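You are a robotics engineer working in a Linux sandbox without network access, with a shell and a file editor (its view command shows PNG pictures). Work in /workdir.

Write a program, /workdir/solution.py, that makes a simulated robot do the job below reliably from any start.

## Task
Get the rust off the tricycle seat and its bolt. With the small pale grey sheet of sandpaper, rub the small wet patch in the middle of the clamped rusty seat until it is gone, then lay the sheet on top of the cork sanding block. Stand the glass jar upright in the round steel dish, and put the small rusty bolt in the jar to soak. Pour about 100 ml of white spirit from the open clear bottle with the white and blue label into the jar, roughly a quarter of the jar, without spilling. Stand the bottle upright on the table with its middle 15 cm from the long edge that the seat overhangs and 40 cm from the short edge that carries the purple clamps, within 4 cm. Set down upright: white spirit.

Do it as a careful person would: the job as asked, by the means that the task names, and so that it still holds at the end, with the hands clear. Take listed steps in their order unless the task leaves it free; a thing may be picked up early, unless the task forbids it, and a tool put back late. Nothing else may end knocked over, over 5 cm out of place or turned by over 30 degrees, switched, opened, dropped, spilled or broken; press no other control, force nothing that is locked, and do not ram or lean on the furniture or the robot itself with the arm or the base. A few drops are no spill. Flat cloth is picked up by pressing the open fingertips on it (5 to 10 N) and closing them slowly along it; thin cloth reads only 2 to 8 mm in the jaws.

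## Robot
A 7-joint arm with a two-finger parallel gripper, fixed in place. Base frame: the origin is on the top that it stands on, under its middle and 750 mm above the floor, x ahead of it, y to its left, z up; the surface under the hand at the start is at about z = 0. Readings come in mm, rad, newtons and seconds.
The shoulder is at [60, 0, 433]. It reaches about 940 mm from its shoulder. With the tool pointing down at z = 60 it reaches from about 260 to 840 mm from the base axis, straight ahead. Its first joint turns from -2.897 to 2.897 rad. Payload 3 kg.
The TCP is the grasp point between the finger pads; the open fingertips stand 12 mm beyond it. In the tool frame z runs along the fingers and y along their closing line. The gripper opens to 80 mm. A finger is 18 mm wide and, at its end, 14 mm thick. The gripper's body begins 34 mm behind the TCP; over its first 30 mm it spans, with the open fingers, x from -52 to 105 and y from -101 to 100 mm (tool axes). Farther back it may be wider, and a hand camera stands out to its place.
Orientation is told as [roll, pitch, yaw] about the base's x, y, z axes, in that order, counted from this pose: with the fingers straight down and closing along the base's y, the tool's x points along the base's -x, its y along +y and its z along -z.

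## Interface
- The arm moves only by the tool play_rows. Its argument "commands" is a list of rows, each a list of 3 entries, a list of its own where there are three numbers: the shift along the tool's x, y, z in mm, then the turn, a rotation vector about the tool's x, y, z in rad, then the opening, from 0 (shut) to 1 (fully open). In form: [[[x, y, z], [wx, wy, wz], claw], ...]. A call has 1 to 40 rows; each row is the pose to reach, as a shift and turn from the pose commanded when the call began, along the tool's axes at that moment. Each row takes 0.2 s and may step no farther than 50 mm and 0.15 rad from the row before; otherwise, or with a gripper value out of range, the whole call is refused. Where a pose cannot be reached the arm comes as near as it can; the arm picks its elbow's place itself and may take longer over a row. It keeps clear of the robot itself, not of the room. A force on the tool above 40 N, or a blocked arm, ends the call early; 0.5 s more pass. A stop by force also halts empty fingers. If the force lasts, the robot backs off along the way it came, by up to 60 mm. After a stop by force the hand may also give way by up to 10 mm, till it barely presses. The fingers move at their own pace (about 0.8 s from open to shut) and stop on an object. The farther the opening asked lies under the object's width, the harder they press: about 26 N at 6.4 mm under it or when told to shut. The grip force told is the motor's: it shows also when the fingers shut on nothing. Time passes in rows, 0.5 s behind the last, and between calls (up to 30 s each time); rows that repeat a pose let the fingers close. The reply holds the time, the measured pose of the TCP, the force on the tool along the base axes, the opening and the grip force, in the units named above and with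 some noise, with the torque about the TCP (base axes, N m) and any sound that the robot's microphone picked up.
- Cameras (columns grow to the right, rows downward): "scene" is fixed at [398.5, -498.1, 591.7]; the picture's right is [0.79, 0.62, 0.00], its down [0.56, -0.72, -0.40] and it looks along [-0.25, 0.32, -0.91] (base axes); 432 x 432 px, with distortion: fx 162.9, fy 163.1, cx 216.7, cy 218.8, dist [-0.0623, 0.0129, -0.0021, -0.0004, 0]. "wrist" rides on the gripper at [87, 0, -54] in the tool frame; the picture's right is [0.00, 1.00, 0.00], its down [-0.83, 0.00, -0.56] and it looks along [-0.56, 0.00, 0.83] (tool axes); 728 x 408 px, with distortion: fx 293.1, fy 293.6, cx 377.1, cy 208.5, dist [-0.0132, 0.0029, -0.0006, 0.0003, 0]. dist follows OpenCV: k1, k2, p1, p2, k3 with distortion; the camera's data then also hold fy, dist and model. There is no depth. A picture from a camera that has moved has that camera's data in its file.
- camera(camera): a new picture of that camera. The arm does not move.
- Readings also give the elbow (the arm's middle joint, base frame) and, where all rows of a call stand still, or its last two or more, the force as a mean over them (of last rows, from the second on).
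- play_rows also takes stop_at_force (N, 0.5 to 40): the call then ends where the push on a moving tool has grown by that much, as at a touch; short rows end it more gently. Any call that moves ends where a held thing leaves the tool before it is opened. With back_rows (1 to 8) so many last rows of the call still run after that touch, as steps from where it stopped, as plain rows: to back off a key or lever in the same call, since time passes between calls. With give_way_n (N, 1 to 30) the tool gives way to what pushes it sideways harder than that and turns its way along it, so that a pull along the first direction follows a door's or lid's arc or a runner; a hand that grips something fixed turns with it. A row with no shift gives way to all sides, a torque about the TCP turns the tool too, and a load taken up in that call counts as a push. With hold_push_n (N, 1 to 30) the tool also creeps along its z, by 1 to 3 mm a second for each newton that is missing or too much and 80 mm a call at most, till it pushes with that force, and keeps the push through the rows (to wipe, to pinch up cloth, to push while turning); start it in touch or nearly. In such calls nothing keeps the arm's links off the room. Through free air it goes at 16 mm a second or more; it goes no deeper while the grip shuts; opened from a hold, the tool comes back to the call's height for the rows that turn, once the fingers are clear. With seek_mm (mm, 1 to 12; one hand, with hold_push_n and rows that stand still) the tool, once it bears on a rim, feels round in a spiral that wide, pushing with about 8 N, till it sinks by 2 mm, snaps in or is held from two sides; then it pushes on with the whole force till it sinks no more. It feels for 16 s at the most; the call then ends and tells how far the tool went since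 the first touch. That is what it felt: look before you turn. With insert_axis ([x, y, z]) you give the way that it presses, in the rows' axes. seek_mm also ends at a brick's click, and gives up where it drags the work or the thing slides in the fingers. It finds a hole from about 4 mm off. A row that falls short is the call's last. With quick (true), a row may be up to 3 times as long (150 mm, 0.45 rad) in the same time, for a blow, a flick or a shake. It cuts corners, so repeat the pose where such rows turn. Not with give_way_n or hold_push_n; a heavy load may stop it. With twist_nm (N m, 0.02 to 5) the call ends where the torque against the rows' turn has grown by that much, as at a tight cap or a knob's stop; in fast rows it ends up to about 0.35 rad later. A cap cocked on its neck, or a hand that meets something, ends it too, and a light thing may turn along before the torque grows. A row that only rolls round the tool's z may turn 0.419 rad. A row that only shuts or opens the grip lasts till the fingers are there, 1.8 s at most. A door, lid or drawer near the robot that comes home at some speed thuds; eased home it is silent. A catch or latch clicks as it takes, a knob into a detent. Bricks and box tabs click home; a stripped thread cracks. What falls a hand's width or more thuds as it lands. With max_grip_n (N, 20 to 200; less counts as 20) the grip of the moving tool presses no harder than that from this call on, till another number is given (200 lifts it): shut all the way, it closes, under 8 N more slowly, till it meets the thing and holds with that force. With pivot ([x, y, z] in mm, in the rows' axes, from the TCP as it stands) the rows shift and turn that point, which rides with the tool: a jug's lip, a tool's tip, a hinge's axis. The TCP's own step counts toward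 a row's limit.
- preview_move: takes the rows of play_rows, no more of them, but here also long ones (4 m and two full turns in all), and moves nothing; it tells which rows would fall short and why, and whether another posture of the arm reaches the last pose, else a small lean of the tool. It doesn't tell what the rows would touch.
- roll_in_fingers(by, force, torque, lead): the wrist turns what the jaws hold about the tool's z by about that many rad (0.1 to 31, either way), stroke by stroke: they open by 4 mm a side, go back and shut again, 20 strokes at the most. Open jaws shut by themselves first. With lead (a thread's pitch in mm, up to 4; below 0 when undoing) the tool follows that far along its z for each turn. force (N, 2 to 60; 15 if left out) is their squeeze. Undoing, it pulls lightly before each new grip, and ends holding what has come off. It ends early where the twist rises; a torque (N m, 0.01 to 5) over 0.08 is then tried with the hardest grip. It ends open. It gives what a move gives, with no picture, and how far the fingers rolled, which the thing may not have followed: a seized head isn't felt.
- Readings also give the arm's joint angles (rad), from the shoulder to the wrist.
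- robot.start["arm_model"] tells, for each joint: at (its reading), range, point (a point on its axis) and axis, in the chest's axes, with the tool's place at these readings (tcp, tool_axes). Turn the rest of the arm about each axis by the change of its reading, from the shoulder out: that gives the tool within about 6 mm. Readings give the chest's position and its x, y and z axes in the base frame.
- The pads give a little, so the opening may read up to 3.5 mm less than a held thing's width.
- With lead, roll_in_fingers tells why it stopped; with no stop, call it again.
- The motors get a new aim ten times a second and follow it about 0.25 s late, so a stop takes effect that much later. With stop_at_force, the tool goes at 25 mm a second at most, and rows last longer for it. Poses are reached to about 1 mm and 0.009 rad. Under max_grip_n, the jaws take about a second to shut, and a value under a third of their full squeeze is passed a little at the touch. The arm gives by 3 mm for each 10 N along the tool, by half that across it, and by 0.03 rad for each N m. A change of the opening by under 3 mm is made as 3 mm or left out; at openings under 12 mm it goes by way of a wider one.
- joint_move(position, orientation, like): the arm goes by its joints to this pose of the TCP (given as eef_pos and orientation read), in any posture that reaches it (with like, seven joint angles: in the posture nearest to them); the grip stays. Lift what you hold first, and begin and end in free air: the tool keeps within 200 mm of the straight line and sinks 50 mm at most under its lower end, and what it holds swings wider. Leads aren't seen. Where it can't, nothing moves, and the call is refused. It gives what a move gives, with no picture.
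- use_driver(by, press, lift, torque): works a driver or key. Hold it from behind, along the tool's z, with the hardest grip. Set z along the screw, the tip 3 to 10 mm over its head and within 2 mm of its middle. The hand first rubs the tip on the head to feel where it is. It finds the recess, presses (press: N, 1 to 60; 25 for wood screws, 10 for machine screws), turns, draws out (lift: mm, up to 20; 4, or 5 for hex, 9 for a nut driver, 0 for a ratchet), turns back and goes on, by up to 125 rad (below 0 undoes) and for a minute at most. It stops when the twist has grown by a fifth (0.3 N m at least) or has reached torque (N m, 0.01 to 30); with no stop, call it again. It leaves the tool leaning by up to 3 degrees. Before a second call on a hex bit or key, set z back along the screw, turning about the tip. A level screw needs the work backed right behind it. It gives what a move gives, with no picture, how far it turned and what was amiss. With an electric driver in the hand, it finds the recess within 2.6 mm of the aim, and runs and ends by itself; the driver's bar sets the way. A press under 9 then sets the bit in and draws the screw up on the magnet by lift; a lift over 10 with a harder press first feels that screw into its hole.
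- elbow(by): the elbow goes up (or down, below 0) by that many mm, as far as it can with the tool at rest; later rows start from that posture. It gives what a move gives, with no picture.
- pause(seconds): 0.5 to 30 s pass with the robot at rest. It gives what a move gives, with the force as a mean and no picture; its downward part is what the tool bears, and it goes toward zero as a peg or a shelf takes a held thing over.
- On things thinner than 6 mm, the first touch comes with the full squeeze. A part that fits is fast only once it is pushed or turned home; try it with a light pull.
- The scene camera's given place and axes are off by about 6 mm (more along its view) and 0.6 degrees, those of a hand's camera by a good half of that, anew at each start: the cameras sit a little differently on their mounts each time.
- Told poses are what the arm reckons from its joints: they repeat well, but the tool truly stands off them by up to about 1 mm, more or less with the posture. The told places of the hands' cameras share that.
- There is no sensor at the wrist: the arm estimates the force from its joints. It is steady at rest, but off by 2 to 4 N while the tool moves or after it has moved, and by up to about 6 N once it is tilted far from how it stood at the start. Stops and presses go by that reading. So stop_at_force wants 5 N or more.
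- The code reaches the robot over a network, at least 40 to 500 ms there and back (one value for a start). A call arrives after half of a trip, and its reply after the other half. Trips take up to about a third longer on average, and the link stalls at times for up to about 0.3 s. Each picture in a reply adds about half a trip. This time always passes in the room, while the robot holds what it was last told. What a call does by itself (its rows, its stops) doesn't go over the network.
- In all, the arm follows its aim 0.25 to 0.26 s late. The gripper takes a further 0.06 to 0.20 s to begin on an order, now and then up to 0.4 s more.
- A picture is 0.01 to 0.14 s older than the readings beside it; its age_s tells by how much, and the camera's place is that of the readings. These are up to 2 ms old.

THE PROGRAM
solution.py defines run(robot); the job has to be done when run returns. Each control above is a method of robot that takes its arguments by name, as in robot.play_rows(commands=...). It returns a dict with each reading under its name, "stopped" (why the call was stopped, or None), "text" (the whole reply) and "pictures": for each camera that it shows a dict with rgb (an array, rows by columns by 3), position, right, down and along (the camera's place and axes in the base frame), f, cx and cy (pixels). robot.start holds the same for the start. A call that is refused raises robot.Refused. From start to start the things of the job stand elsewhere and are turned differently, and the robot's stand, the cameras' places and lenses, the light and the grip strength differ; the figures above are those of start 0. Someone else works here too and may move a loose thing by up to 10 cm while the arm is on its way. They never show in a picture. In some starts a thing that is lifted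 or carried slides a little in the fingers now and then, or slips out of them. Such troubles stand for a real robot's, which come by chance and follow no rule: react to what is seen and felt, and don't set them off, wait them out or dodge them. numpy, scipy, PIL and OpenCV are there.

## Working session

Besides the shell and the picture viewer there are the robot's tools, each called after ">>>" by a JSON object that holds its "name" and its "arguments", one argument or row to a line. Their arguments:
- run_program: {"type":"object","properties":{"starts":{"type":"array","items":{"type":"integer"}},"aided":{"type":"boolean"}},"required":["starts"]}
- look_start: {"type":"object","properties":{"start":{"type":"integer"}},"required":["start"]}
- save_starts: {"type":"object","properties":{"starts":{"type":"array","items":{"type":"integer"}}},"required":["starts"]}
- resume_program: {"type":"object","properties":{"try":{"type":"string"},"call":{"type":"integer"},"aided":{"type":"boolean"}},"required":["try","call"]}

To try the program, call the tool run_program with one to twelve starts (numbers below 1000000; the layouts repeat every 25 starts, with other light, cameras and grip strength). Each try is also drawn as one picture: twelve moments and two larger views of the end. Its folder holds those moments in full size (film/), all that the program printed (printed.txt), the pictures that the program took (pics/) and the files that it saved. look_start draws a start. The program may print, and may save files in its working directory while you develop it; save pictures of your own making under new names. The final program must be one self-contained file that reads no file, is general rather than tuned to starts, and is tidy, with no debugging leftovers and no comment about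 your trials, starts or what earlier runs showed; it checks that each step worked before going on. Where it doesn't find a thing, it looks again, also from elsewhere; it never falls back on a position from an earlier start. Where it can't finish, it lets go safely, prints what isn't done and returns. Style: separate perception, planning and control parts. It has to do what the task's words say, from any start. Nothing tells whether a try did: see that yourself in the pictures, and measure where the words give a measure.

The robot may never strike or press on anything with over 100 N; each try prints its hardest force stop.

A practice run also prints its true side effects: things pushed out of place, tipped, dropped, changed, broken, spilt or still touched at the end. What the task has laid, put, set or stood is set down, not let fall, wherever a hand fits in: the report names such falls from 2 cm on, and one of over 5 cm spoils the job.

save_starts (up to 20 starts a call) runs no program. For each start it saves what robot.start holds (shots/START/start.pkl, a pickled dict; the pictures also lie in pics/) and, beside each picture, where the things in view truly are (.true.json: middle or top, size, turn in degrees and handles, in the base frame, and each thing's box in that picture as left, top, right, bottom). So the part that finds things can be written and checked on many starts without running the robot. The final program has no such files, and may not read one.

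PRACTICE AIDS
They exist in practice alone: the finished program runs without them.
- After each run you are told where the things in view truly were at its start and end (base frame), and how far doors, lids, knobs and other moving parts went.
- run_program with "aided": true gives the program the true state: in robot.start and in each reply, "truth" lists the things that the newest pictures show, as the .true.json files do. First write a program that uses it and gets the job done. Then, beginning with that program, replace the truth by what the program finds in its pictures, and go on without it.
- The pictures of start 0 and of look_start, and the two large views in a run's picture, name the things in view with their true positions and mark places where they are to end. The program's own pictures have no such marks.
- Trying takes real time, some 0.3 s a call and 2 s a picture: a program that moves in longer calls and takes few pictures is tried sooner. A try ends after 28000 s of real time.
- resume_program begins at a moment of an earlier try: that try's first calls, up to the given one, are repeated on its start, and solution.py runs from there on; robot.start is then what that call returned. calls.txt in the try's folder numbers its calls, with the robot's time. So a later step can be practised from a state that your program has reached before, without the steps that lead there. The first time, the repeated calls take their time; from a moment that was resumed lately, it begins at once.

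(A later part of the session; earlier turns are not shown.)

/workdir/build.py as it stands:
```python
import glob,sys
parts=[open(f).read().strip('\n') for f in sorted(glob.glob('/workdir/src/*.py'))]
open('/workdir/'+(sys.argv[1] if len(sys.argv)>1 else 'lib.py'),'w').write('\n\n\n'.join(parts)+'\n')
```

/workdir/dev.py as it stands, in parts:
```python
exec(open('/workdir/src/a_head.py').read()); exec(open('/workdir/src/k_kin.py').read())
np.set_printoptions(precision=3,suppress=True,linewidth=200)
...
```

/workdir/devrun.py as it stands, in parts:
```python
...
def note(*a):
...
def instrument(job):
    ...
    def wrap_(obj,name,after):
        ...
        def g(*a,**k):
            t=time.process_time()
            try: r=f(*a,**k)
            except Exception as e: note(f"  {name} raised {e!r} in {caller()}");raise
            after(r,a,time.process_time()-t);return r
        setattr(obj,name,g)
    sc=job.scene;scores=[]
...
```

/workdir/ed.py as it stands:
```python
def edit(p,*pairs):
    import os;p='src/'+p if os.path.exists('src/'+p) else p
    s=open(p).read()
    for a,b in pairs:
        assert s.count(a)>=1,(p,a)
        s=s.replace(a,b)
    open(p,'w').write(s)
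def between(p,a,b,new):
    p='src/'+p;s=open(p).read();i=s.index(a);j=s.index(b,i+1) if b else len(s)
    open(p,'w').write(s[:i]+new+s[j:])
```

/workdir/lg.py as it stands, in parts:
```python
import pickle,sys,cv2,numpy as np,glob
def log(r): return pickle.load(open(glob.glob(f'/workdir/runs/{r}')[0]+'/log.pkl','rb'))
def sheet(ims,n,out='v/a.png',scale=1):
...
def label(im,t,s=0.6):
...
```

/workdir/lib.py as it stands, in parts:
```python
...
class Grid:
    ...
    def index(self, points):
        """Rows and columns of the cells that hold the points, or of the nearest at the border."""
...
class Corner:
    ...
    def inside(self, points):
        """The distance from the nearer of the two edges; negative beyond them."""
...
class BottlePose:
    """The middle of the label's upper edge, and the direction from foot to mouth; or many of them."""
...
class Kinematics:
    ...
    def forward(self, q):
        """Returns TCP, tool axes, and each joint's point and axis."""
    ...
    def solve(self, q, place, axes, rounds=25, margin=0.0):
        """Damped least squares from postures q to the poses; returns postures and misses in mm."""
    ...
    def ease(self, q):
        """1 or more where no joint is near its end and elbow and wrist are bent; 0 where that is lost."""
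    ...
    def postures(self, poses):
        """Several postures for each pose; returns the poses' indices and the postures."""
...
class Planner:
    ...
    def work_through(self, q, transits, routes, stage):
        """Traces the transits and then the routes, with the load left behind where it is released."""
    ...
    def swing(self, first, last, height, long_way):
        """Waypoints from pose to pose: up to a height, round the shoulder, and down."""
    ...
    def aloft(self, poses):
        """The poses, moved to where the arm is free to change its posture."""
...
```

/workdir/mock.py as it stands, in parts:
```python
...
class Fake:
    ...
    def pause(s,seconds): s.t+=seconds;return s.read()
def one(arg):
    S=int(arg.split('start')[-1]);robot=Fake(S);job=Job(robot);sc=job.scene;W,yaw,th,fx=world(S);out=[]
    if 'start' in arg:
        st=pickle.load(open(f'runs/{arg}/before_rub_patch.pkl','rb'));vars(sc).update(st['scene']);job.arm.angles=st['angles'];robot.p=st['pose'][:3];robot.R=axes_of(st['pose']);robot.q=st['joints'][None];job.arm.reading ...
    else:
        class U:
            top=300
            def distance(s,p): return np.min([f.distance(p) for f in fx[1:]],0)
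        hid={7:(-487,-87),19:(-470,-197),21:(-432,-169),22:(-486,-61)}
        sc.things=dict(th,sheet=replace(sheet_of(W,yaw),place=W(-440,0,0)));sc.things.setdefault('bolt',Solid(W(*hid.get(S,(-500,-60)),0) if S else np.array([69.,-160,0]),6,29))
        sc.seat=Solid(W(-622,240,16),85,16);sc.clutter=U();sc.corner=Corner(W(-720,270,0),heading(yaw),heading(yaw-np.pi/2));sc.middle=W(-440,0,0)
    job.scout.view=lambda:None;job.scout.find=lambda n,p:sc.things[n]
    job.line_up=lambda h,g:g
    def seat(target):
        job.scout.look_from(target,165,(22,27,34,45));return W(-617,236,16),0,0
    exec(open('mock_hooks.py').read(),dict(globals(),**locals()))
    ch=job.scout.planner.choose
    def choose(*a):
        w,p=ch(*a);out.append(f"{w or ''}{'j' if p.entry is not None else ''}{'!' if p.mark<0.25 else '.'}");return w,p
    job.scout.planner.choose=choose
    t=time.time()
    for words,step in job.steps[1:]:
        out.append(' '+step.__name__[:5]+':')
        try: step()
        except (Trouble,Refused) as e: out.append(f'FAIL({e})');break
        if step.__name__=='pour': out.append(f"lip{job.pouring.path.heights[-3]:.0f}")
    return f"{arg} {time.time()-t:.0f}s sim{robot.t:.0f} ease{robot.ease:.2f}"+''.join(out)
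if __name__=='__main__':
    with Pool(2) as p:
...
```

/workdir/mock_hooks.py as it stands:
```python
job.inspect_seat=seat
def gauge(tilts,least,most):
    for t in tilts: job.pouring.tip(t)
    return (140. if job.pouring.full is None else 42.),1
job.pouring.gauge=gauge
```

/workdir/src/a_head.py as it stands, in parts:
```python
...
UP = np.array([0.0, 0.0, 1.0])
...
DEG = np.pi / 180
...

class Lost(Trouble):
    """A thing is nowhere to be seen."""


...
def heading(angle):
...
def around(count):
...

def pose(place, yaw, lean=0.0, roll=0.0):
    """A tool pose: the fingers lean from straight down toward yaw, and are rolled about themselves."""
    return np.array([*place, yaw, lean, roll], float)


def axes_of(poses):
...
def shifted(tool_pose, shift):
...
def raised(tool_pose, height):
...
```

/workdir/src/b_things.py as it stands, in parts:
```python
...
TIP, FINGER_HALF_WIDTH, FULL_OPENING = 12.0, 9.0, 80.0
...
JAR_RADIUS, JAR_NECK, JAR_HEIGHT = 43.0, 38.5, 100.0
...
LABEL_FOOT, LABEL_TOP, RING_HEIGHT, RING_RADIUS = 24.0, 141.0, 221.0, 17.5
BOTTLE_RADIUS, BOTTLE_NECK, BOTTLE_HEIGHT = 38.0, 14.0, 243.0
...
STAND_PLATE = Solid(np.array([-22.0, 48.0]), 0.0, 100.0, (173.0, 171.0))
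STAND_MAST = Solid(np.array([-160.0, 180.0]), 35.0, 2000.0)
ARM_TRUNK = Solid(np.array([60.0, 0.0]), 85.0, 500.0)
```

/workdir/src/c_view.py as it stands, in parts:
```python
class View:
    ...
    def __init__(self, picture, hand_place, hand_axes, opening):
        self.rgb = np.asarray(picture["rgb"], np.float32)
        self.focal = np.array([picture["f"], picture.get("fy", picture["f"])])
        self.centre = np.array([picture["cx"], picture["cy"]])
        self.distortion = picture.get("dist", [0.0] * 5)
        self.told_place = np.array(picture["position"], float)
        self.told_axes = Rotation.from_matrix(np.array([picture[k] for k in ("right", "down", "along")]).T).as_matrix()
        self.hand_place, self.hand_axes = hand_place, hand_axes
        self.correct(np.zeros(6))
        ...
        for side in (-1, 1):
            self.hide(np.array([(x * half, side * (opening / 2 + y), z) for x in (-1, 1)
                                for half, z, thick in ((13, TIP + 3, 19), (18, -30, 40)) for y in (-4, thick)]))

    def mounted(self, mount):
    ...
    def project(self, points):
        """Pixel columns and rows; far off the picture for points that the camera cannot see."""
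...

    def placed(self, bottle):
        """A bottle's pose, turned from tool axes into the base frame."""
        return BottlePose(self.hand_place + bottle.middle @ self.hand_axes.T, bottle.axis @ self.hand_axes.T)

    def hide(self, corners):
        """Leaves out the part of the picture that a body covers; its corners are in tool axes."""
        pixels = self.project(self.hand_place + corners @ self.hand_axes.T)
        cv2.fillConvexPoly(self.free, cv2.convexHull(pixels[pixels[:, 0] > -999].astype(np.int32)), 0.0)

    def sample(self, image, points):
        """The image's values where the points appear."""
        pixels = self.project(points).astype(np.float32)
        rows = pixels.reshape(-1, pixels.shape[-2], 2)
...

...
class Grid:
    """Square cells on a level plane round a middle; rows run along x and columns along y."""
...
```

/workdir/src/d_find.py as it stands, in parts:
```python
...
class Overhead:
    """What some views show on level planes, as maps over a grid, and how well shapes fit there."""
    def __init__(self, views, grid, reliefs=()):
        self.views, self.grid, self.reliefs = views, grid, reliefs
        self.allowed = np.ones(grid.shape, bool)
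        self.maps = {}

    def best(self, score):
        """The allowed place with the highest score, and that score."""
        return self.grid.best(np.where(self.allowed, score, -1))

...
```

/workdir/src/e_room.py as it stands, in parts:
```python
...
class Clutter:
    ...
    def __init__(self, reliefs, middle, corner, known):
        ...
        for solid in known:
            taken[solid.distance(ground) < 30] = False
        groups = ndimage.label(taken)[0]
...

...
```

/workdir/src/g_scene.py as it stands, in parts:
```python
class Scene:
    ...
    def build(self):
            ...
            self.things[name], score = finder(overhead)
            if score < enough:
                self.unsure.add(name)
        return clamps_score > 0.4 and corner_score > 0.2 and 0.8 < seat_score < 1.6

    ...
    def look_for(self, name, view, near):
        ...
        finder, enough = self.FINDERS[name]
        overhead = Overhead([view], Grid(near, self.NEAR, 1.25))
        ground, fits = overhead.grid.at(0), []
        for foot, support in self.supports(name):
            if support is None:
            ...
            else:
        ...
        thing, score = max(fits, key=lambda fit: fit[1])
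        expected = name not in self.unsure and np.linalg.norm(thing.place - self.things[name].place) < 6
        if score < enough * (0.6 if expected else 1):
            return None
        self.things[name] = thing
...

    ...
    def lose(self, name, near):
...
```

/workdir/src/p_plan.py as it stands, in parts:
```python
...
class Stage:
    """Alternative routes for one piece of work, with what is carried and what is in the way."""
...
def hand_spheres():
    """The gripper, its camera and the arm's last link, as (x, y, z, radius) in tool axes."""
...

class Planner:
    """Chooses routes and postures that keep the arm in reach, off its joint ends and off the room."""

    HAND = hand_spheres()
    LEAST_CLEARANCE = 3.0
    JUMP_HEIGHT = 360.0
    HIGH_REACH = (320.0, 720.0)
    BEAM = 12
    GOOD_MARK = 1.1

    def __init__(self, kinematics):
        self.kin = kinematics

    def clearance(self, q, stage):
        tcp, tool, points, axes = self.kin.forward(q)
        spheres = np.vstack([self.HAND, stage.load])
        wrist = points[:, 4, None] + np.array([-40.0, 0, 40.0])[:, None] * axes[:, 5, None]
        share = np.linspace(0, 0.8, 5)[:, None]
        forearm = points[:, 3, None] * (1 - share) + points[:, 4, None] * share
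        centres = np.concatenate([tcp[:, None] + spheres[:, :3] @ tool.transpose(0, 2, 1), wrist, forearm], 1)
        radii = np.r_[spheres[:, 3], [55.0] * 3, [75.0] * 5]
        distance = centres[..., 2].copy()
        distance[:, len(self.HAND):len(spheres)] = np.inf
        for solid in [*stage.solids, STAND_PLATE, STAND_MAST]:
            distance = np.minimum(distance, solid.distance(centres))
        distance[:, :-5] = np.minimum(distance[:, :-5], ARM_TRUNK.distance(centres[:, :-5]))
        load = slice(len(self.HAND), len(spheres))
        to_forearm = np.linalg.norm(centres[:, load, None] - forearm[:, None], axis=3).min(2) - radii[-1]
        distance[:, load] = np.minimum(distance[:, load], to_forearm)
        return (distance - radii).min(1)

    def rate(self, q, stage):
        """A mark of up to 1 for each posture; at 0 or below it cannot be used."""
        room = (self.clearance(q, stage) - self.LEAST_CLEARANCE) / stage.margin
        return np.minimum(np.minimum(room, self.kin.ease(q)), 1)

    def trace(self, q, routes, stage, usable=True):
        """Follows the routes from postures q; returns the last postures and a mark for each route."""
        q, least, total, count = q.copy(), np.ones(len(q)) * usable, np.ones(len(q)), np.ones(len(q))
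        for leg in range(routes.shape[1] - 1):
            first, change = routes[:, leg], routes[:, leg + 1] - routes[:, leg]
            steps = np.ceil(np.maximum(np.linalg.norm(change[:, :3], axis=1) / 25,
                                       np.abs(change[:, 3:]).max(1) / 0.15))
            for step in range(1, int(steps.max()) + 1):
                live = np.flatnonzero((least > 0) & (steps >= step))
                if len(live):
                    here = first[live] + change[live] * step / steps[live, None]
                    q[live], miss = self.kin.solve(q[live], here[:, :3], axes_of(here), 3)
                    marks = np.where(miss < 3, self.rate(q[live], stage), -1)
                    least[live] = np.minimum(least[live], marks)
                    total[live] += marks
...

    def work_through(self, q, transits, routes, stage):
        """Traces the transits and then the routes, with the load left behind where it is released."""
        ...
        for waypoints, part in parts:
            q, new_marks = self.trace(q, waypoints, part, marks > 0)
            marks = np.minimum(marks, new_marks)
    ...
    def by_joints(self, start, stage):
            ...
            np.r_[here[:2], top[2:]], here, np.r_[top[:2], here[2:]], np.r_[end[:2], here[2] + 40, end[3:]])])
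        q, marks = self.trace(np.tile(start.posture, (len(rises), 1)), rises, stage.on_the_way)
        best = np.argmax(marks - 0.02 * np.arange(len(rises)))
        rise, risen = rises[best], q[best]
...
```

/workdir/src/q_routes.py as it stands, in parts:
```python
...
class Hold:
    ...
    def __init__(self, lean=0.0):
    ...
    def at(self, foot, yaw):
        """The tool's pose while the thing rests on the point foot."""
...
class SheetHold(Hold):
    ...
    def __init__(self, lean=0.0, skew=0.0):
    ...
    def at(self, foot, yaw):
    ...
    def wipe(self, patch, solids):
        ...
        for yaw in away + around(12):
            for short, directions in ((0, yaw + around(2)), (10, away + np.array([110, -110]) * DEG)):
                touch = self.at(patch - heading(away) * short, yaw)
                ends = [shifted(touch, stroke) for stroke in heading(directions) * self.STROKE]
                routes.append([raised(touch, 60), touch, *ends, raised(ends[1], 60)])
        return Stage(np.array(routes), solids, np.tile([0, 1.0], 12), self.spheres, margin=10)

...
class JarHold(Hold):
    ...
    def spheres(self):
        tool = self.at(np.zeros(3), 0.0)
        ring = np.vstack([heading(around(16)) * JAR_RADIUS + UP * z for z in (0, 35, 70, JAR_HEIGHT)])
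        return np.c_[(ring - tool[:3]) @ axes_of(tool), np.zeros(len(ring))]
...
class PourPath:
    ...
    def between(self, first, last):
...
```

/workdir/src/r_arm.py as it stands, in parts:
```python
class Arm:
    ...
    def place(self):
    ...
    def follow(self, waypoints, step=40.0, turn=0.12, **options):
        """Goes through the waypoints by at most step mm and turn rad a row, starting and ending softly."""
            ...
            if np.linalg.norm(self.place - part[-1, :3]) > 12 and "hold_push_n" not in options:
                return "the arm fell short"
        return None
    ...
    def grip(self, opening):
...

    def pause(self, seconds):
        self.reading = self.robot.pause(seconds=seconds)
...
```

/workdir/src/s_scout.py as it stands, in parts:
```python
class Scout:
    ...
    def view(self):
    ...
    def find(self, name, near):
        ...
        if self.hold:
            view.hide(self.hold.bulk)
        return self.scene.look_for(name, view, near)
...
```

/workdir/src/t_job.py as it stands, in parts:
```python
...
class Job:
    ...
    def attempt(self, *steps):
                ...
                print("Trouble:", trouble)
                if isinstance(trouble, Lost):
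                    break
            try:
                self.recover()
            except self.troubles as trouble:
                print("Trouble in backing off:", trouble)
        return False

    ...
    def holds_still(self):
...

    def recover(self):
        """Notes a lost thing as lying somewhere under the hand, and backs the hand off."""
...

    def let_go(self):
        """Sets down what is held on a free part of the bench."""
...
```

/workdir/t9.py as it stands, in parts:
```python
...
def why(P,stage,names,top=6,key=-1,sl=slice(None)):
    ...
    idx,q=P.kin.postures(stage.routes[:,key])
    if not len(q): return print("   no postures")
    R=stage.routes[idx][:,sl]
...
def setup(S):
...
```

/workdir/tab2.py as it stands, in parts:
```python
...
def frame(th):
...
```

>>> {"name": "resume_program", "arguments": {
  "try": "036_start31",
  "call": 51
}}

```text
start 31: the program ran to its end; ended at 151 s after 12 calls; force stops 0; side effects: none; picture: runs/037_start31/film.png
truly, at the start (base frame, mm): sandpaper middle [361.0, 177.0, 1.0], its own corners [[315.0, 183.0, 0.0], [386.0, 139.0, 0.0], [406.0, 171.0, 0.0], [335.0, 215.0, 0.0]], 100% lying open; sanding block middle [495.0, 314.0, 15.0], turned -16.0 degrees; glass jar middle [214.0, 295.0, 50.0], turned 172.0 degrees; steel parts dish middle [336.0, -22.0, 21.0], turned -43.0 degrees; rusty bolt middle [293.0, 173.0, 15.0], turned 149.0 degrees; white spirit bottle middle [583.0, 135.0, 122.0], turned -27.0 degrees; work table top [672.0, -134.0, 0.0], turned -45.0 degrees; side bar clamp middle [228.0, 433.0, -112.0], turned -32.0 degrees; tricycle seat middle [385.0, 455.0, 8.0], turned -45.0 degrees; corner bar clamp middle [339.0, 552.0, -112.0], turned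 -43.0 degrees; side clamp release lever middle [194.0, 453.0, -40.0], turned to -0.0 degrees (shut 0.0, open 12.0); corner clamp release lever middle [310.0, 579.0, -40.0], turned to -0.0 degrees (shut 0.0, open 12.0)
truly, at the end (base frame, mm): sandpaper middle [361.0, 177.0, 1.0], its own corners [[315.0, 183.0, 0.0], [386.0, 139.0, 0.0], [406.0, 171.0, 0.0], [335.0, 215.0, 0.0]], 100% lying open; sanding block middle [495.0, 314.0, 15.0], turned -16.0 degrees; glass jar middle [214.0, 295.0, 50.0], turned 172.0 degrees; steel parts dish middle [336.0, -22.0, 21.0], turned -43.0 degrees; rusty bolt middle [293.0, 173.0, 15.0], turned 149.0 degrees; white spirit bottle middle [583.0, 135.0, 122.0], turned -27.0 degrees; work table top [672.0, -134.0, 0.0], turned -45.0 degrees; side bar clamp middle [228.0, 433.0, -112.0], turned -32.0 degrees; tricycle seat middle [385.0, 455.0, 8.0], turned -45.0 degrees; side clamp release lever middle [194.0, 453.0, -40.0], turned to -0.0 degrees (shut 0.0, open 12.0); side clamp jaw middle [199.0, 450.0, -72.0], slid to 45.6 (shut 0.0, open 195.0); cordless drill middle [599.0, -132.0, 146.0], turned -45.0 degrees; cordless drill gear slider middle [593.0, -126.0, 238.0], slid to 0.0 (shut 0.0, open 14.0); battery pack middle [580.0, -113.0, 28.0], turned -45.0 degrees; lamp head middle [712.0, 17.0, 218.0], turned to 0.0 degrees (shut -30.0, open 30.0); work lamp middle [716.0, 12.0, 142.0], turned 133.0 degrees
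truly, parts that move: side clamp release lever turns from 0 (shut) to 12 (open) degrees: -0 at the start, -0 to -0 on the way, -0 at the end; corner clamp release lever turns from 0 (shut) to 12 (open) degrees: -0 at the start, -0 to -0 on the way, -0 at the end; cordless drill gear slider slides from 0 (shut) to 14 (open) mm: 0 at the start, 0 to 0 on the way, 0 at the end; lamp head turns from -30 (shut) to 30 (open) degrees: 0 at the start, 0 to 0 on the way, 0 at the end; cordless drill reversing slider slides from 0 (shut) to 6 (open) mm: 0 at the start, 0 to 0 on the way, 0 at the end; lamp button slides from 0 (shut) to 4 (open) mm: -0 at the start, -0 to -0 on the way, -0 at the end; cordless drill wire brush turns from 0 (shut) to 360 (open) degrees: 0 at the start, 0 to 0 on the way, 0 at the end; side clamp jaw slides from 0 (shut) to 195 (open) mm: 45.6 at the start, 45.6 to 45.6 on the way, 45.6 at the end
[319.8 187.7 171.3] [1.98, -0.95, -1.76, 2.82, -1.52, 0.92, -2.08]
{'stopped': None, 'would fall short': "row 1, 2, 3, 4, 5, 6 (row 1: the arm would meet the robot's body; short by 20.0 mm and 0.0 rad; another posture of the arm reaches the last pose)", 'pictures': {}} would fall short: row 1, 2, 3, 4, 5, 6 (row 1: the arm would meet the robot's body; short by 20.0 mm and 0.0 rad; another posture of the arm reaches the last pose)
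(60, 0, 0) every row is in reach
(-60, 0, 0) would fall short: row 1, 2, 3, 4, 5, 6 (row 1: the arm would meet the robot's body; short by 10.0 mm and 0.0 rad; another posture 
(0, 60, 0) every row is in reach
(0, -60, 0) would fall short: row 1, 2, 3, 4, 5, 6 (row 1: the arm would meet the robot's body; short by 10.0 mm and 0.0 rad; another posture 
(0, 0, -60) every row is in reach
(0.6, 0, 0) would fall short: row 1, 2, 3, 4, 5, 6 (row 1: the arm would meet the robot's body; short by 0.0 mm and 0.105 rad; another posture
(-0.6, 0, 0) every row is in reach
(0, 0.6, 0) every row is in reach
(0, -0.6, 0) would fall short: row 1, 2, 3, 4, 5, 6 (row 1: the arm would meet the robot's body; short by 0.0 mm and 0.105 rad; another posture
(0, 0, 0.9) every row is in reach
(0, 0, -0.9) every row is in reach
```

```bash
cd /workdir && cat > t10.py <<'E'
from t9 import *
np.set_printoptions(precision=0)
W,yaw,P,d=setup(6)
for q in ([1.98,-0.95,-1.76,2.82,-1.52,0.92,-2.08],[2.11,-0.99,-1.99,2.78,-1.73,0.88,-1.98],[2.32,-0.83,-1.75,2.85,-1.08,1.18,-2.5 ],[0.74,0.16,0.08,2.77,0.38,0.89,0.14],[0,0,0,2.2,0,0.9,0]):
    q=np.array([q]);tcp,tool,pts,ax=P.kin.forward(q);pts,ax=pts[0],ax[0]
    sh=pts[1]+np.linspace(-75,75,7)[:,None]*ax[1];f=ax[4]*np.sign(ax[4]@(pts[4]-pts[3]))
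    print([[round(np.linalg.norm(pts[4]+s*75*ax[5]-b*f-sh,axis=1).min()) for b in (0,60,120,180)] for s in (1,0,-1)],ax[5].round(2).tolist(),(f@ax[4]).round(1))
print(pts)
E
python t10.py; python - <<'E'
import cv2,glob,numpy as np
fs=[sorted(glob.glob('/workdir/runs/036_start31/film/*'))[k] for k in (0,1,2)]+[sorted(glob.glob('/workdir/runs/032_start18/film/*'))[k] for k in (3,5)]
cv2.imwrite('/workdir/v/a.png',np.hstack([cv2.resize(cv2.imread(f),(432,432))[:,80:352] for f in fs]))
E
```

```text
[[145, 119, 121, 149], [210, 193, 194, 213], [280, 268, 268, 282]] [-1.0, -0.01, 0.0] 1.0
[[168, 144, 142, 165], [229, 212, 211, 227], [297, 284, 283, 295]] [-0.99, -0.11, 0.0] 1.0
[[144, 120, 123, 152], [201, 184, 186, 206], [266, 254, 255, 270]] [-0.96, -0.07, 0.28] 1.0
[[319, 302, 296, 303], [298, 280, 273, 280], [278, 258, 251, 258]] [-0.43, 0.9, 0.09] 1.0
[[469, 437, 413, 396], [469, 437, 413, 396], [469, 437, 413, 396]] [-0.0, 1.0, -0.0] 1.0
[[ 60.  -0. 433.]
 [ 60.  -0. 433.]
 [ 60.  -0. 749.]
 [142.  -0. 749.]
 [502.   0. 590.]
 [502.   0. 590.]
 [594.   0. 486.]]
```

```bash
cd /workdir
python - <<'E'
from ed import *
between('p_plan.py','    def __init__(self, kinematics)','    def work_through','''    def __init__(self, kinematics):
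        self.kin = kinematics
        self.dead_ends = []

    def clearance(self, q, stage):
        """The least distance of the arm, the hand and its load from the room and from the robot itself."""
        tcp, tool, points, axes = self.kin.forward(q)
        spheres = np.vstack([self.HAND, stage.load])
        hand = tcp[:, None] + spheres[:, :3] @ tool.transpose(0, 2, 1)
        forearm = points[:, 4, None] + self.FOREARM[:, :2] @ axes[:, 4:6]
        centres, radii = np.concatenate([hand, forearm], 1), np.r_[spheres[:, 3], self.FOREARM[:, 2]]
        load = slice(len(self.HAND), len(spheres))
        distance = centres[..., 2].copy()
        distance[:, load] = least_distance(hand[:, load], forearm, self.FOREARM[:, 2])
        shoulder = points[:, 1, None] + self.SHOULDER[:, :1] * axes[:, 1, None]
        distance = np.minimum(distance, least_distance(centres, shoulder, self.SHOULDER[:, 1]))
        for solid in [*stage.solids, STAND_PLATE, STAND_MAST, ARM_TRUNK]:
            distance = np.minimum(distance, solid.distance(centres))
        return (distance - radii).min(1)

    def rate(self, q, stage):
        """A mark of up to 1 for each posture; at 0 or below it cannot be used."""
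        room = (self.clearance(q, stage) - self.LEAST_CLEARANCE) / stage.margin
        off_dead_ends = [5 * np.abs(q - end)[:, 1:].max(1) - 0.5 for end in self.dead_ends]
        return np.min([room, self.kin.ease(q), *off_dead_ends], 0).clip(max=1)

    def trace(self, q, routes, stage, usable=True, leaving=False):
        """Follows the routes from postures q; returns the last postures and a mark for each route.

        When leaving, the first stretch does not count as long as it gets no worse."""
        q, least, total, count = q.copy(), np.ones(len(q)) * usable, np.ones(len(q)), np.ones(len(q))
        leaving, best = np.full(len(q), leaving), self.rate(q, stage)
        for leg in range(routes.shape[1] - 1):
            first, change = routes[:, leg], routes[:, leg + 1] - routes[:, leg]
            steps = np.ceil(np.maximum(np.linalg.norm(change[:, :3], axis=1) / 25,
                                       np.abs(change[:, 3:]).max(1) / 0.15))
            for step in range(1, int(steps.max()) + 1):
                live = np.flatnonzero((least > 0) & (steps >= step))
                if len(live):
                    here = first[live] + change[live] * step / steps[live, None]
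                    q[live], miss = self.kin.solve(q[live], here[:, :3], axes_of(here), 3)
                    marks = np.where(miss < 3, self.rate(q[live], stage), -np.inf)
                    best[live] = np.maximum(best[live], marks)
                    leaving[live] &= marks > best[live] - 0.05
                    least[live] = np.minimum(least[live], np.where(leaving[live], 1, marks))
                    total[live] += marks
                    count[live] += 1
        least = np.minimum(least, best)
        return q, np.where(least > 0, least + 0.5 * total / count, -1)

''')
edit('p_plan.py',('''            q, new_marks = self.trace(q, waypoints, part, marks > 0)''','''            q, new_marks = self.trace(q, waypoints, part, marks > 0, waypoints is transits)'''),
('''rises, stage.on_the_way)
        best''','''rises, stage.on_the_way, leaving=True)
        best'''),
('''class Planner:''','''def least_distance(points, centres, radii):
    """From each point to the nearest of some spheres, for many postures at once."""
    return (np.linalg.norm(points[:, :, None] - centres[:, None], axis=3) - radii).min(2)


class Planner:'''),
('''    HAND = hand_spheres()
''','''    HAND = hand_spheres()
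    # Spheres by their offsets along the fifth and sixth joint's axes, or the second's, and their radii.
    FOREARM = np.array([(0, 0, 58), (0, 75, 55), (-90, 70, 35), (-90, 0, 45), (-180, 30, 60), (-270, 0, 65), (-360, 0, 70)])
    SHOULDER = np.array([(offset, 90) for offset in (-75, -37, 0, 37, 75)])
'''))
edit('b_things.py',("85.0, 500.0)","85.0, 400.0)"))
edit('a_head.py',('''class Lost(''','''class FellShort(Trouble):
    """The arm did not get where it was sent."""


class Lost('''))
edit('r_arm.py',('''                return "the arm fell short"''','''                raise FellShort("the arm fell short")'''),
('''    def pause(self''','''    def raise_elbow(self):
        self.reading = self.robot.elbow(by=120.0)

    def pause(self'''))
edit('t_job.py',('''                if isinstance(trouble, Lost):
                    break
            try:
                self.recover()
            except self.troubles as trouble:
                print("Trouble in backing off:", trouble)
''','''                if isinstance(trouble, Lost):
                    break
                self.recover(trouble)
'''))
between('t_job.py','    def recover(self)','    def let_go','''    def recover(self, trouble):
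        """Notes a dead end, or a lost thing as lying somewhere under the hand, and backs the hand off."""
        arm, hold = self.arm, self.scout.hold
        try:
            if isinstance(trouble, FellShort):
                self.scout.planner.dead_ends.append(arm.joints)
                arm.raise_elbow()
            if hold is not None and not self.holds_still():
                self.scene.lose(hold.NAME, arm.place)
                self.scout.hold = None
                arm.grip(hold.OPENING)
            if self.scout.hold is None and arm.place[2] < 250:
                arm.follow(shifted(arm.pose, -60 * arm.axes[:, 2]), step=15)
            arm.follow(raised(arm.pose, np.clip(300 - arm.place[2], 0, 50)), step=15)
        except self.troubles as trouble:
            print("Trouble in backing off:", trouble)

''')
edit('c_view.py',('''            self.hide(np.array([(x * half, side * (opening / 2 + y), z) for x in (-1, 1)
                                for half, z, thick in ((13, TIP + 3, 19), (18, -30, 40)) for y in (-4, thick)]))
''','''            self.hide(self.at_hand([(x * half, side * (opening / 2 + y), z) for x in (-1, 1)
                                    for half, z, thick in ((13, TIP + 3, 19), (18, -30, 40)) for y in (-4, thick)]))
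'''),
('''    def placed(self, bottle):''','''    def at_hand(self, points):
        """Points in tool axes, turned into the base frame."""
        return self.hand_place + np.asarray(points) @ self.hand_axes.T

    def placed(self, bottle):'''),
("BottlePose(self.hand_place + bottle.middle @ self.hand_axes.T,","BottlePose(self.at_hand(bottle.middle),"))
between('c_view.py','    def hide(','    def sample','''    def hide(self, corners):
        """Leaves out the part of the picture that a body covers."""
        pixels = self.project(corners)
        pixels = pixels[pixels[:, 0] > -999]
        if len(pixels):
            cv2.fillConvexPoly(self.free, cv2.convexHull(pixels.astype(np.int32)), 0.0)

''')
edit('s_scout.py',("view.hide(self.hold.bulk)","view.hide(view.at_hand(self.hold.bulk))"))
edit('d_find.py',('''        self.allowed = np.ones(grid.shape, bool)
''','''        self.allowed, self.favour = np.ones(grid.shape, bool), 0.0
'''),("np.where(self.allowed, score, -1))","np.where(self.allowed, score + self.favour, -1))"))
edit('g_scene.py',('''        overhead = Overhead([view], Grid(near, self.NEAR, 1.25))
        ground, fits = overhead.grid.at(0), []
''','''        if name != "bottle":
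            view.hide(self.things["bottle"].place + cylinder(BOTTLE_RADIUS + 3, (0, LABEL_TOP)))
        overhead = Overhead([view], Grid(near, self.NEAR, 1.25))
        ground, fits, known = overhead.grid.at(0), [], self.things[name].place
        if name not in self.unsure:
            overhead.favour = 0.3 * enough * (np.linalg.norm(ground[..., :2] - known[:2], axis=2) < 30)
'''),('''        expected = name not in self.unsure and np.linalg.norm(thing.place - self.things[name].place) < 6
        if score < enough * (0.6 if expected else 1):
''','''        if score < enough:
'''))
edit('a_head.py',('''def pose(place''','''def cylinder(radius, heights):
    """Points round the z axis."""
    return np.vstack([heading(around(16)) * radius + UP * z for z in heights])


def pose(place'''))
edit('q_routes.py',("np.vstack([heading(around(16)) * JAR_RADIUS + UP * z for z in (0, 35, 70, JAR_HEIGHT)])","cylinder(JAR_RADIUS, (0, 35, 70, JAR_HEIGHT))"),
('''            for short, directions in ((0, yaw + around(2)), (10, away + np.array([110, -110]) * DEG)):
''','''            for short in (0, 10, 20):
                directions = away + np.array([110, -110]) * DEG if short else yaw + around(2)
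'''),("np.tile([0, 1.0], 12)","np.tile([0, 1.0, 2.0], 12)"))
edit('mock.py',("W(-617,236,16),0,0","W(-619,239,16),0,0"))
E
python build.py; export OMP_NUM_THREADS=1 OPENBLAS_NUM_THREADS=1; python - <<'E'
from t9 import *
W,yaw,P,d=setup(6)
print(P.clearance(np.array([[1.98,-0.95,-1.76,2.82,-1.52,0.92,-2.08],[2.11,-0.99,-1.99,2.78,-1.73,0.88,-1.98],[0.74,0.16,0.08,2.77,0.38,0.89,0.14],[0,0,0,2.2,0,0.9,0]]),Stage(None,[])))
E
python mock.py 036_start2 036_start31 036_start5 0 4 18
```

```text
[ -3.68  19.42  58.17 135.74]
036_start2 98s sim105 ease0.19 rub_p:.3j.j!j. lay_s:. stand:1.FAIL(there is no clear way for the arm)
036_start31 40s sim203 ease0.58 rub_p:.j... lay_s:. stand:2.. soak_:.1. pour:j..lip131 stand:.
036_start5 52s sim224 ease0.33 rub_p:.j.!. lay_s:j. stand:3.. soak_:5.6! pour:..lip131 stand:.
0 29s sim118 ease0.69 rub_p:.2j... lay_s:. stand:3.. soak_:FAIL(there is no clear way for the arm)
4 13s sim81 ease-0.03 rub_p:.j!.j. lay_s:FAIL(there is no clear way for the arm)
18 60s sim197 ease0.57 rub_p:.1... lay_s:. stand:6.. soak_:.5! pour:j..lip131 stand:.
```

```bash
cd /workdir && cat > nw.py <<'E'
"""nw.py file.pkl [stage] : why a choose() failed"""
from mock import *
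np.set_printoptions(precision=2,suppress=True,linewidth=220)
def name(s): return type(s).__name__ if not isinstance(s,Solid) else f"r{s.radius:.0f}top{s.top:.0f}"
def worst(P,q,route,stage):
    out=(9,);q=q[None].copy()
    for leg in range(len(route)-1):
        n=int(np.ceil(max(np.linalg.norm((route[leg+1]-route[leg])[:3])/25,np.abs(route[leg+1]-route[leg])[3:].max()/0.15,1)))
        st=replace(stage,load=stage.load_after) if stage.load_after is not None and leg>=stage.release>0 else stage
        for k in range(1,n+1):
            p=route[leg]+(route[leg+1]-route[leg])*k/n;q,m=P.kin.solve(q,p[:3],axes_of(p),3);r=P.rate(q,st)[0] if m[0]<3 else -1-m[0]/100
            if r<out[0]:
                cl={name(s):P.clearance(q,replace(st,solids=[s]))[0] for s in st.solids};cl['base']=P.clearance(q,replace(st,solids=[]))[0]-1e-6;w=min(cl,key=cl.get)
                out=(round(r,2),f"leg{leg} {k}/{n} miss {m[0]:.0f} ease {P.kin.ease(q)[0]:.2f} clear {cl[w]:.0f} {w}",q[0].round(2).tolist())
            if m[0]>3: return out,q[0]
    return out,q[0]
if __name__=='__main__':
    P,here,q,ways=pickle.load(open(sys.argv[1],'rb'));d=int(sys.argv[2]) if len(sys.argv)>2 else 0
    print('here',here,q,'rate',P.rate(q[None],ways[0][d].on_the_way))
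    for w,stages in enumerate(ways[:int(sys.argv[3]) if len(sys.argv)>3 else 9]):
        st=stages[d];idx,qs=P.kin.postures(st.routes[:,0])
        if not len(idx): print(w,'no postures');continue
        _,m=P.work_through(qs,st.routes[idx][:,[0,0]],st.routes[idx],st);m[P.rate(qs,st.on_the_way)<=0]=-1
        print(f"way {w} lean {st.routes[0,0,4]/DEG:.0f} feasible routes",sorted(set(idx[m>0].tolist())),'best',m.max().round(2))
        if m.max()<=0:
            res=sorted([(worst(P,qs[k],st.routes[idx[k]][[0,*range(st.routes.shape[1])]],replace(st,release=st.release+1))[0],idx[k]) for k in np.argsort(-P.rate(qs,st))[:30]],reverse=True)[:2]
            for r in res: print('    ',r[1],*r[0])
        elif d==0:
            res=[]
            for i in set(idx[m>0].tolist()):
                for h in st.heights:
                    for lw in (0,1):
                        t=P.swing(here,st.routes[i][0],max(h,min(here[2],st.routes[i][0][2])),lw);r=st.routes[i]+t[-1]-st.routes[i][0]
                        a,qq=worst(P,q,t,st.on_the_way);b=worst(P,qq,r,st)[0];res.append((min(a,b),'transit' if a<b else 'route',i,h,lw))
            for r in sorted(res,reverse=True)[:3]: print('    ',*r[1:],*r[0])
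E
python - <<'E'
from ed import *
edit('mock.py',('''        w,p=ch(*a);out''','''        pickle.dump((Planner(robot.kin),*a),open(f'v/last{S}.pkl','wb'));w,p=ch(*a);out'''),('''        class U:
            top=300
            def distance(s,p): return np.min([f.distance(p) for f in fx[1:]],0)
''',''),("sc.clutter=U()","sc.clutter=U(fx)"),("def one(arg):","""class U:
    top=300
    def __init__(s,fx): s.fx=fx
    def distance(s,p): return np.min([f.distance(p) for f in s.fx[1:]],0)
def one(arg):"""),("hid={7:","hid={2:(-284,-117),5:(-448,-189),7:"))
edit('devrun.py',('''            except Exception as e: note(''','''            except Exception as e:
                if name=='choose' and not os.path.exists('noway.pkl'): pickle.dump((Planner(obj.kin),*a),open('noway.pkl','wb'))
                note('''))
E
export OMP_NUM_THREADS=1 OPENBLAS_NUM_THREADS=1; python mock.py 036_start2 0 4 >/dev/null; for s in 2 0 4; do echo == $s; python nw.py v/last$s.pkl; done
```

```text
== 2
here [186.9  622.6  121.     1.57   0.     0.  ] [ 1.74  0.8  -0.38  1.82  0.48  0.61 -0.5 ] rate [1.]
way 0 lean 0 feasible routes [] best -1.0
     20 -0.16 leg2 2/2 miss 0 ease 0.61 clear 2 Clutter [0.7, 0.46, 0.51, 2.66, -1.24, 0.23, -2.84]
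     5 -0.16 leg2 2/2 miss 0 ease 0.53 clear 2 Clutter [1.91, 0.44, -0.4, 2.63, 1.04, 0.19, -0.79]
== 0
here [ 191.03 -294.46  207.97   -0.26   -0.44    0.  ] [-1.31 -0.01  0.26  2.75 -0.44  0.77 -0.41] rate [0.96]
0 no postures
way 1 lean -15 feasible routes [] best -1.0
     15 -1.67 leg1 3/3 miss 0 ease 0.10 clear -22 U [1.32, -0.61, -2.8, 2.74, 2.32, 0.0, -1.49]
     15 -1.87 leg2 1/1 miss 0 ease 0.13 clear -25 base [-2.14, 0.76, 0.13, 2.64, -2.56, 0.01, -3.41]
way 2 lean 15 feasible routes [] best -1.0
     3 -1.48 leg1 3/3 miss 0 ease 0.07 clear -19 U [1.29, -0.62, -2.8, 2.73, 2.37, -0.01, 1.58]
     3 -1.87 leg2 1/1 miss 0 ease 0.33 clear -25 base [-2.33, 0.76, 0.18, 2.71, -2.27, 0.11, -0.68]
way 3 lean -28 feasible routes [] best -1.0
     12 -3.2 leg2 1/1 miss 0 ease 0.12 clear -45 base [0.55, -0.87, -2.62, 2.65, 2.51, 0.01, -1.55]
way 4 lean 28 feasible routes [] best -1.0
     0 -3.2 leg2 1/1 miss 0 ease 0.01 clear -45 base [-2.86, 0.96, 0.29, 2.65, -2.5, 0.01, -0.14]
way 5 lean -35 feasible routes [] best -1.0
     19 -0.8 leg2 1/1 miss 0 ease 1.03 clear -9 r43top114 [-0.06, 1.04, -0.74, 2.73, 1.39, 0.98, -0.99]
     20 -0.83 leg2 1/1 miss 0 ease 1.01 clear -9 r43top114 [0.29, 1.27, -0.81, 2.73, 1.52, 1.18, -1.14]
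6 no postures
way 7 lean -45 feasible routes [] best -1.0
     16 -0.75 leg1 3/3 miss 0 ease 0.86 clear -8 r43top114 [-1.49, 0.55, -0.13, 2.78, 0.67, 0.67, -0.23]
     16 -0.75 leg1 3/3 miss 0 ease 0.77 clear -8 r43top114 [-1.86, 0.54, 0.12, 2.8, 0.36, 0.58, -0.02]
way 8 lean -55 feasible routes [] best -1.0
     16 -0.81 leg1 3/3 miss 0 ease 1.16 clear -9 r43top114 [-2.45, 0.72, 0.44, 2.69, -0.24, 0.78, 0.4]
     16 -0.81 leg1 2/3 miss 0 ease 1.24 clear -9 U [-2.08, 0.58, 0.22, 2.66, 0.12, 0.85, 0.13]
== 4
here [305.29 588.25  81.33   2.62   0.59   0.  ] [ 1.01  0.88  0.07  1.72  0.86  0.74 -2.27] rate [1.]
way 0 lean 0 feasible routes [0, 2, 3, 6] best 0.41
     transit 0 350.0 1 -1.6 leg5 7/7 miss 60 ease 0.00 clear 120 base [1.77, 1.73, -2.01, 2.0, 1.69, 2.1, 2.08]
     transit 0 200.0 1 -1.73 leg5 7/7 miss 73 ease 0.00 clear 25 r38top243 [1.99, 1.54, -1.55, 2.04, 1.62, 1.49, 2.08]
     route 2 200.0 1 -2.03 leg0 1/3 miss 103 ease 0.00 clear -25 U [1.91, 1.73, -1.4, 2.15, 1.91, 1.55, 2.08]
```

```bash
cd /workdir && cat > cl.py <<'E'
"""cl.py runs... : clutter tops with things, base frame (x up, y left)"""
import sys,pickle,glob
from lib import *
from lg import sheet,label
ims=[]
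for r in sys.argv[1:]:
  for run in sorted(glob.glob(f'/workdir/runs/{r}')):
    sc=pickle.load(open(run+'/before_rub_patch.pkl','rb'))['scene'];c=sc['clutter'];g=Grid(sc['middle'],520,2.5);P=g.at(0)
    t=c.tops[c.grid.index(P)];im=cv2.applyColorMap((t*0.85).astype(np.uint8),cv2.COLORMAP_JET)[...,::-1].copy();im[t==0]=60;im[(t==0)&(sc['corner'].inside(P)<0)]=20
    for s in [*sc['things'].values(),sc['seat'],STAND_PLATE]: im[np.abs(replace(s,wall=np.inf).distance(P-UP*99))<1.5]=255
    ims.append(label(im[::-1,::-1],run.split('/')[-1],0.5))
sheet(ims,min(len(ims),4),scale=1 if len(ims)<4 else 0.8)
E
python cl.py '036*'
```

```text
(no output)
```

View /workdir/v/a.png

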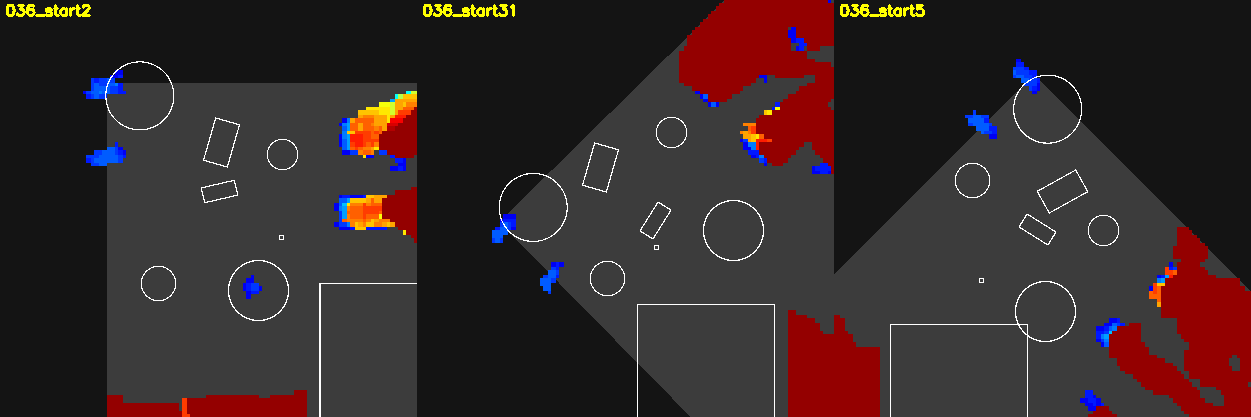

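```bash
cd /workdir && python - <<'E'
from ed import *
edit('e_room.py',("taken[solid.distance(ground) < 30] = False","taken[replace(solid, wall=np.inf).distance(ground) < 30] = False"))
E
python build.py; cat > t10.py <<'E'
from nw import *
P,here,q,ways=pickle.load(open('v/last4.pkl','rb'));st=ways[0][0]
top=P.aloft(here);print(worst(P,q,np.array([here,top]),st.on_the_way)[0])
routes=np.concatenate([st.routes[:,:1],st.routes],1);routes[:,0]=P.aloft(routes[:,0]);idx,e=P.kin.postures(routes[:,0])
qq,m=P.work_through(e,routes[idx,:2],st.routes[idx],st);print(len(idx),m.max())
risen=worst(P,q,np.array([here,top]),st.on_the_way)[1]
for k in np.argsort(-m)[:5]: print(idx[k],m[k],e[k],[int(P.clearance((risen+s*(e[k]-risen))[None],st.on_the_way)[0]) for s in np.linspace(.1,.9,9)])
for k in np.flatnonzero(idx==0)[:6]: print(e[k],worst(P,e[k],routes[0],replace(st,release=3))[0])
print(st.routes[0],[ (name(s),s.place) for s in st.solids if isinstance(s,Solid)])
E
python t10.py
```

```text
(np.float64(1.0), 'leg0 1/12 miss 0 ease 1.79 clear 52 r38top243', [1.02, 0.83, 0.06, 1.75, 0.85, 0.76, -2.25])
46 -1.0
0 -1.0 [-0.16  0.2   0.85  2.09 -0.18  0.93 -3.22] [124, 118, 112, 114, 110, 108, 112, 119, 125]
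0 -1.0 [ 0.22  0.15  0.45  2.09 -0.08  0.92 -3.29] [124, 121, 116, 119, 115, 113, 116, 121, 126]
0 -1.0 [ 0.57  0.13  0.09  2.09 -0.02  0.92 -3.34] [124, 122, 117, 120, 116, 113, 116, 121, 126]
0 -1.0 [ 1.06  0.14 -0.4   2.09  0.07  0.92 -3.4 ] [124, 121, 117, 120, 115, 113, 116, 121, 127]
1 -1.0 [-0.09  0.18  0.78  2.09 -0.16  0.93 -0.09] [123, 118, 121, 123, 117, 113, 113, 117, 125]
[-0.16  0.2   0.85  2.09 -0.18  0.93 -3.22] (np.float64(-0.78), 'leg2 2/2 miss 0 ease 1.04 clear -9 r38top243', [0.22, 0.88, 0.38, 1.98, -0.77, 0.42, -2.83])
[ 0.22  0.15  0.45  2.09 -0.08  0.92 -3.29] (np.float64(-2.37), 'leg2 2/2 miss 0 ease 0.85 clear -33 r38top243', [0.42, 0.83, 0.19, 2.01, -0.44, 0.34, -3.04])
[ 0.57  0.13  0.09  2.09 -0.02  0.92 -3.34] (np.float64(-3.47), 'leg2 2/2 miss 0 ease 0.77 clear -49 r38top243', [0.62, 0.81, 0.04, 2.03, -0.09, 0.3, -3.28])
[ 1.06  0.14 -0.4   2.09  0.07  0.92 -3.4 ] (np.float64(-3.47), 'leg2 2/2 miss 0 ease 0.07 clear -49 r38top243', [0.88, 0.83, -0.17, 2.02, 0.39, 0.33, -3.63])
[[505.   350.   152.    -2.27   0.     0.  ]
 [505.   350.    77.    -2.27   0.     0.  ]
 [505.   350.    42.    -2.27   0.     0.  ]
 [505.   350.    67.    -2.27   0.     0.  ]
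 [505.   350.   142.    -2.27   0.     0.  ]] [('r85top16', array([260.01, 616.4 ,  16.  ])), ('r43top100', array([ 59., 293.,   0.])), ('r75top42', array([249.,  -7.,   0.])), ('r38top243', array([368., 373.,   0.])), ('r6top29', array([268., 339.,   0.]))]
```

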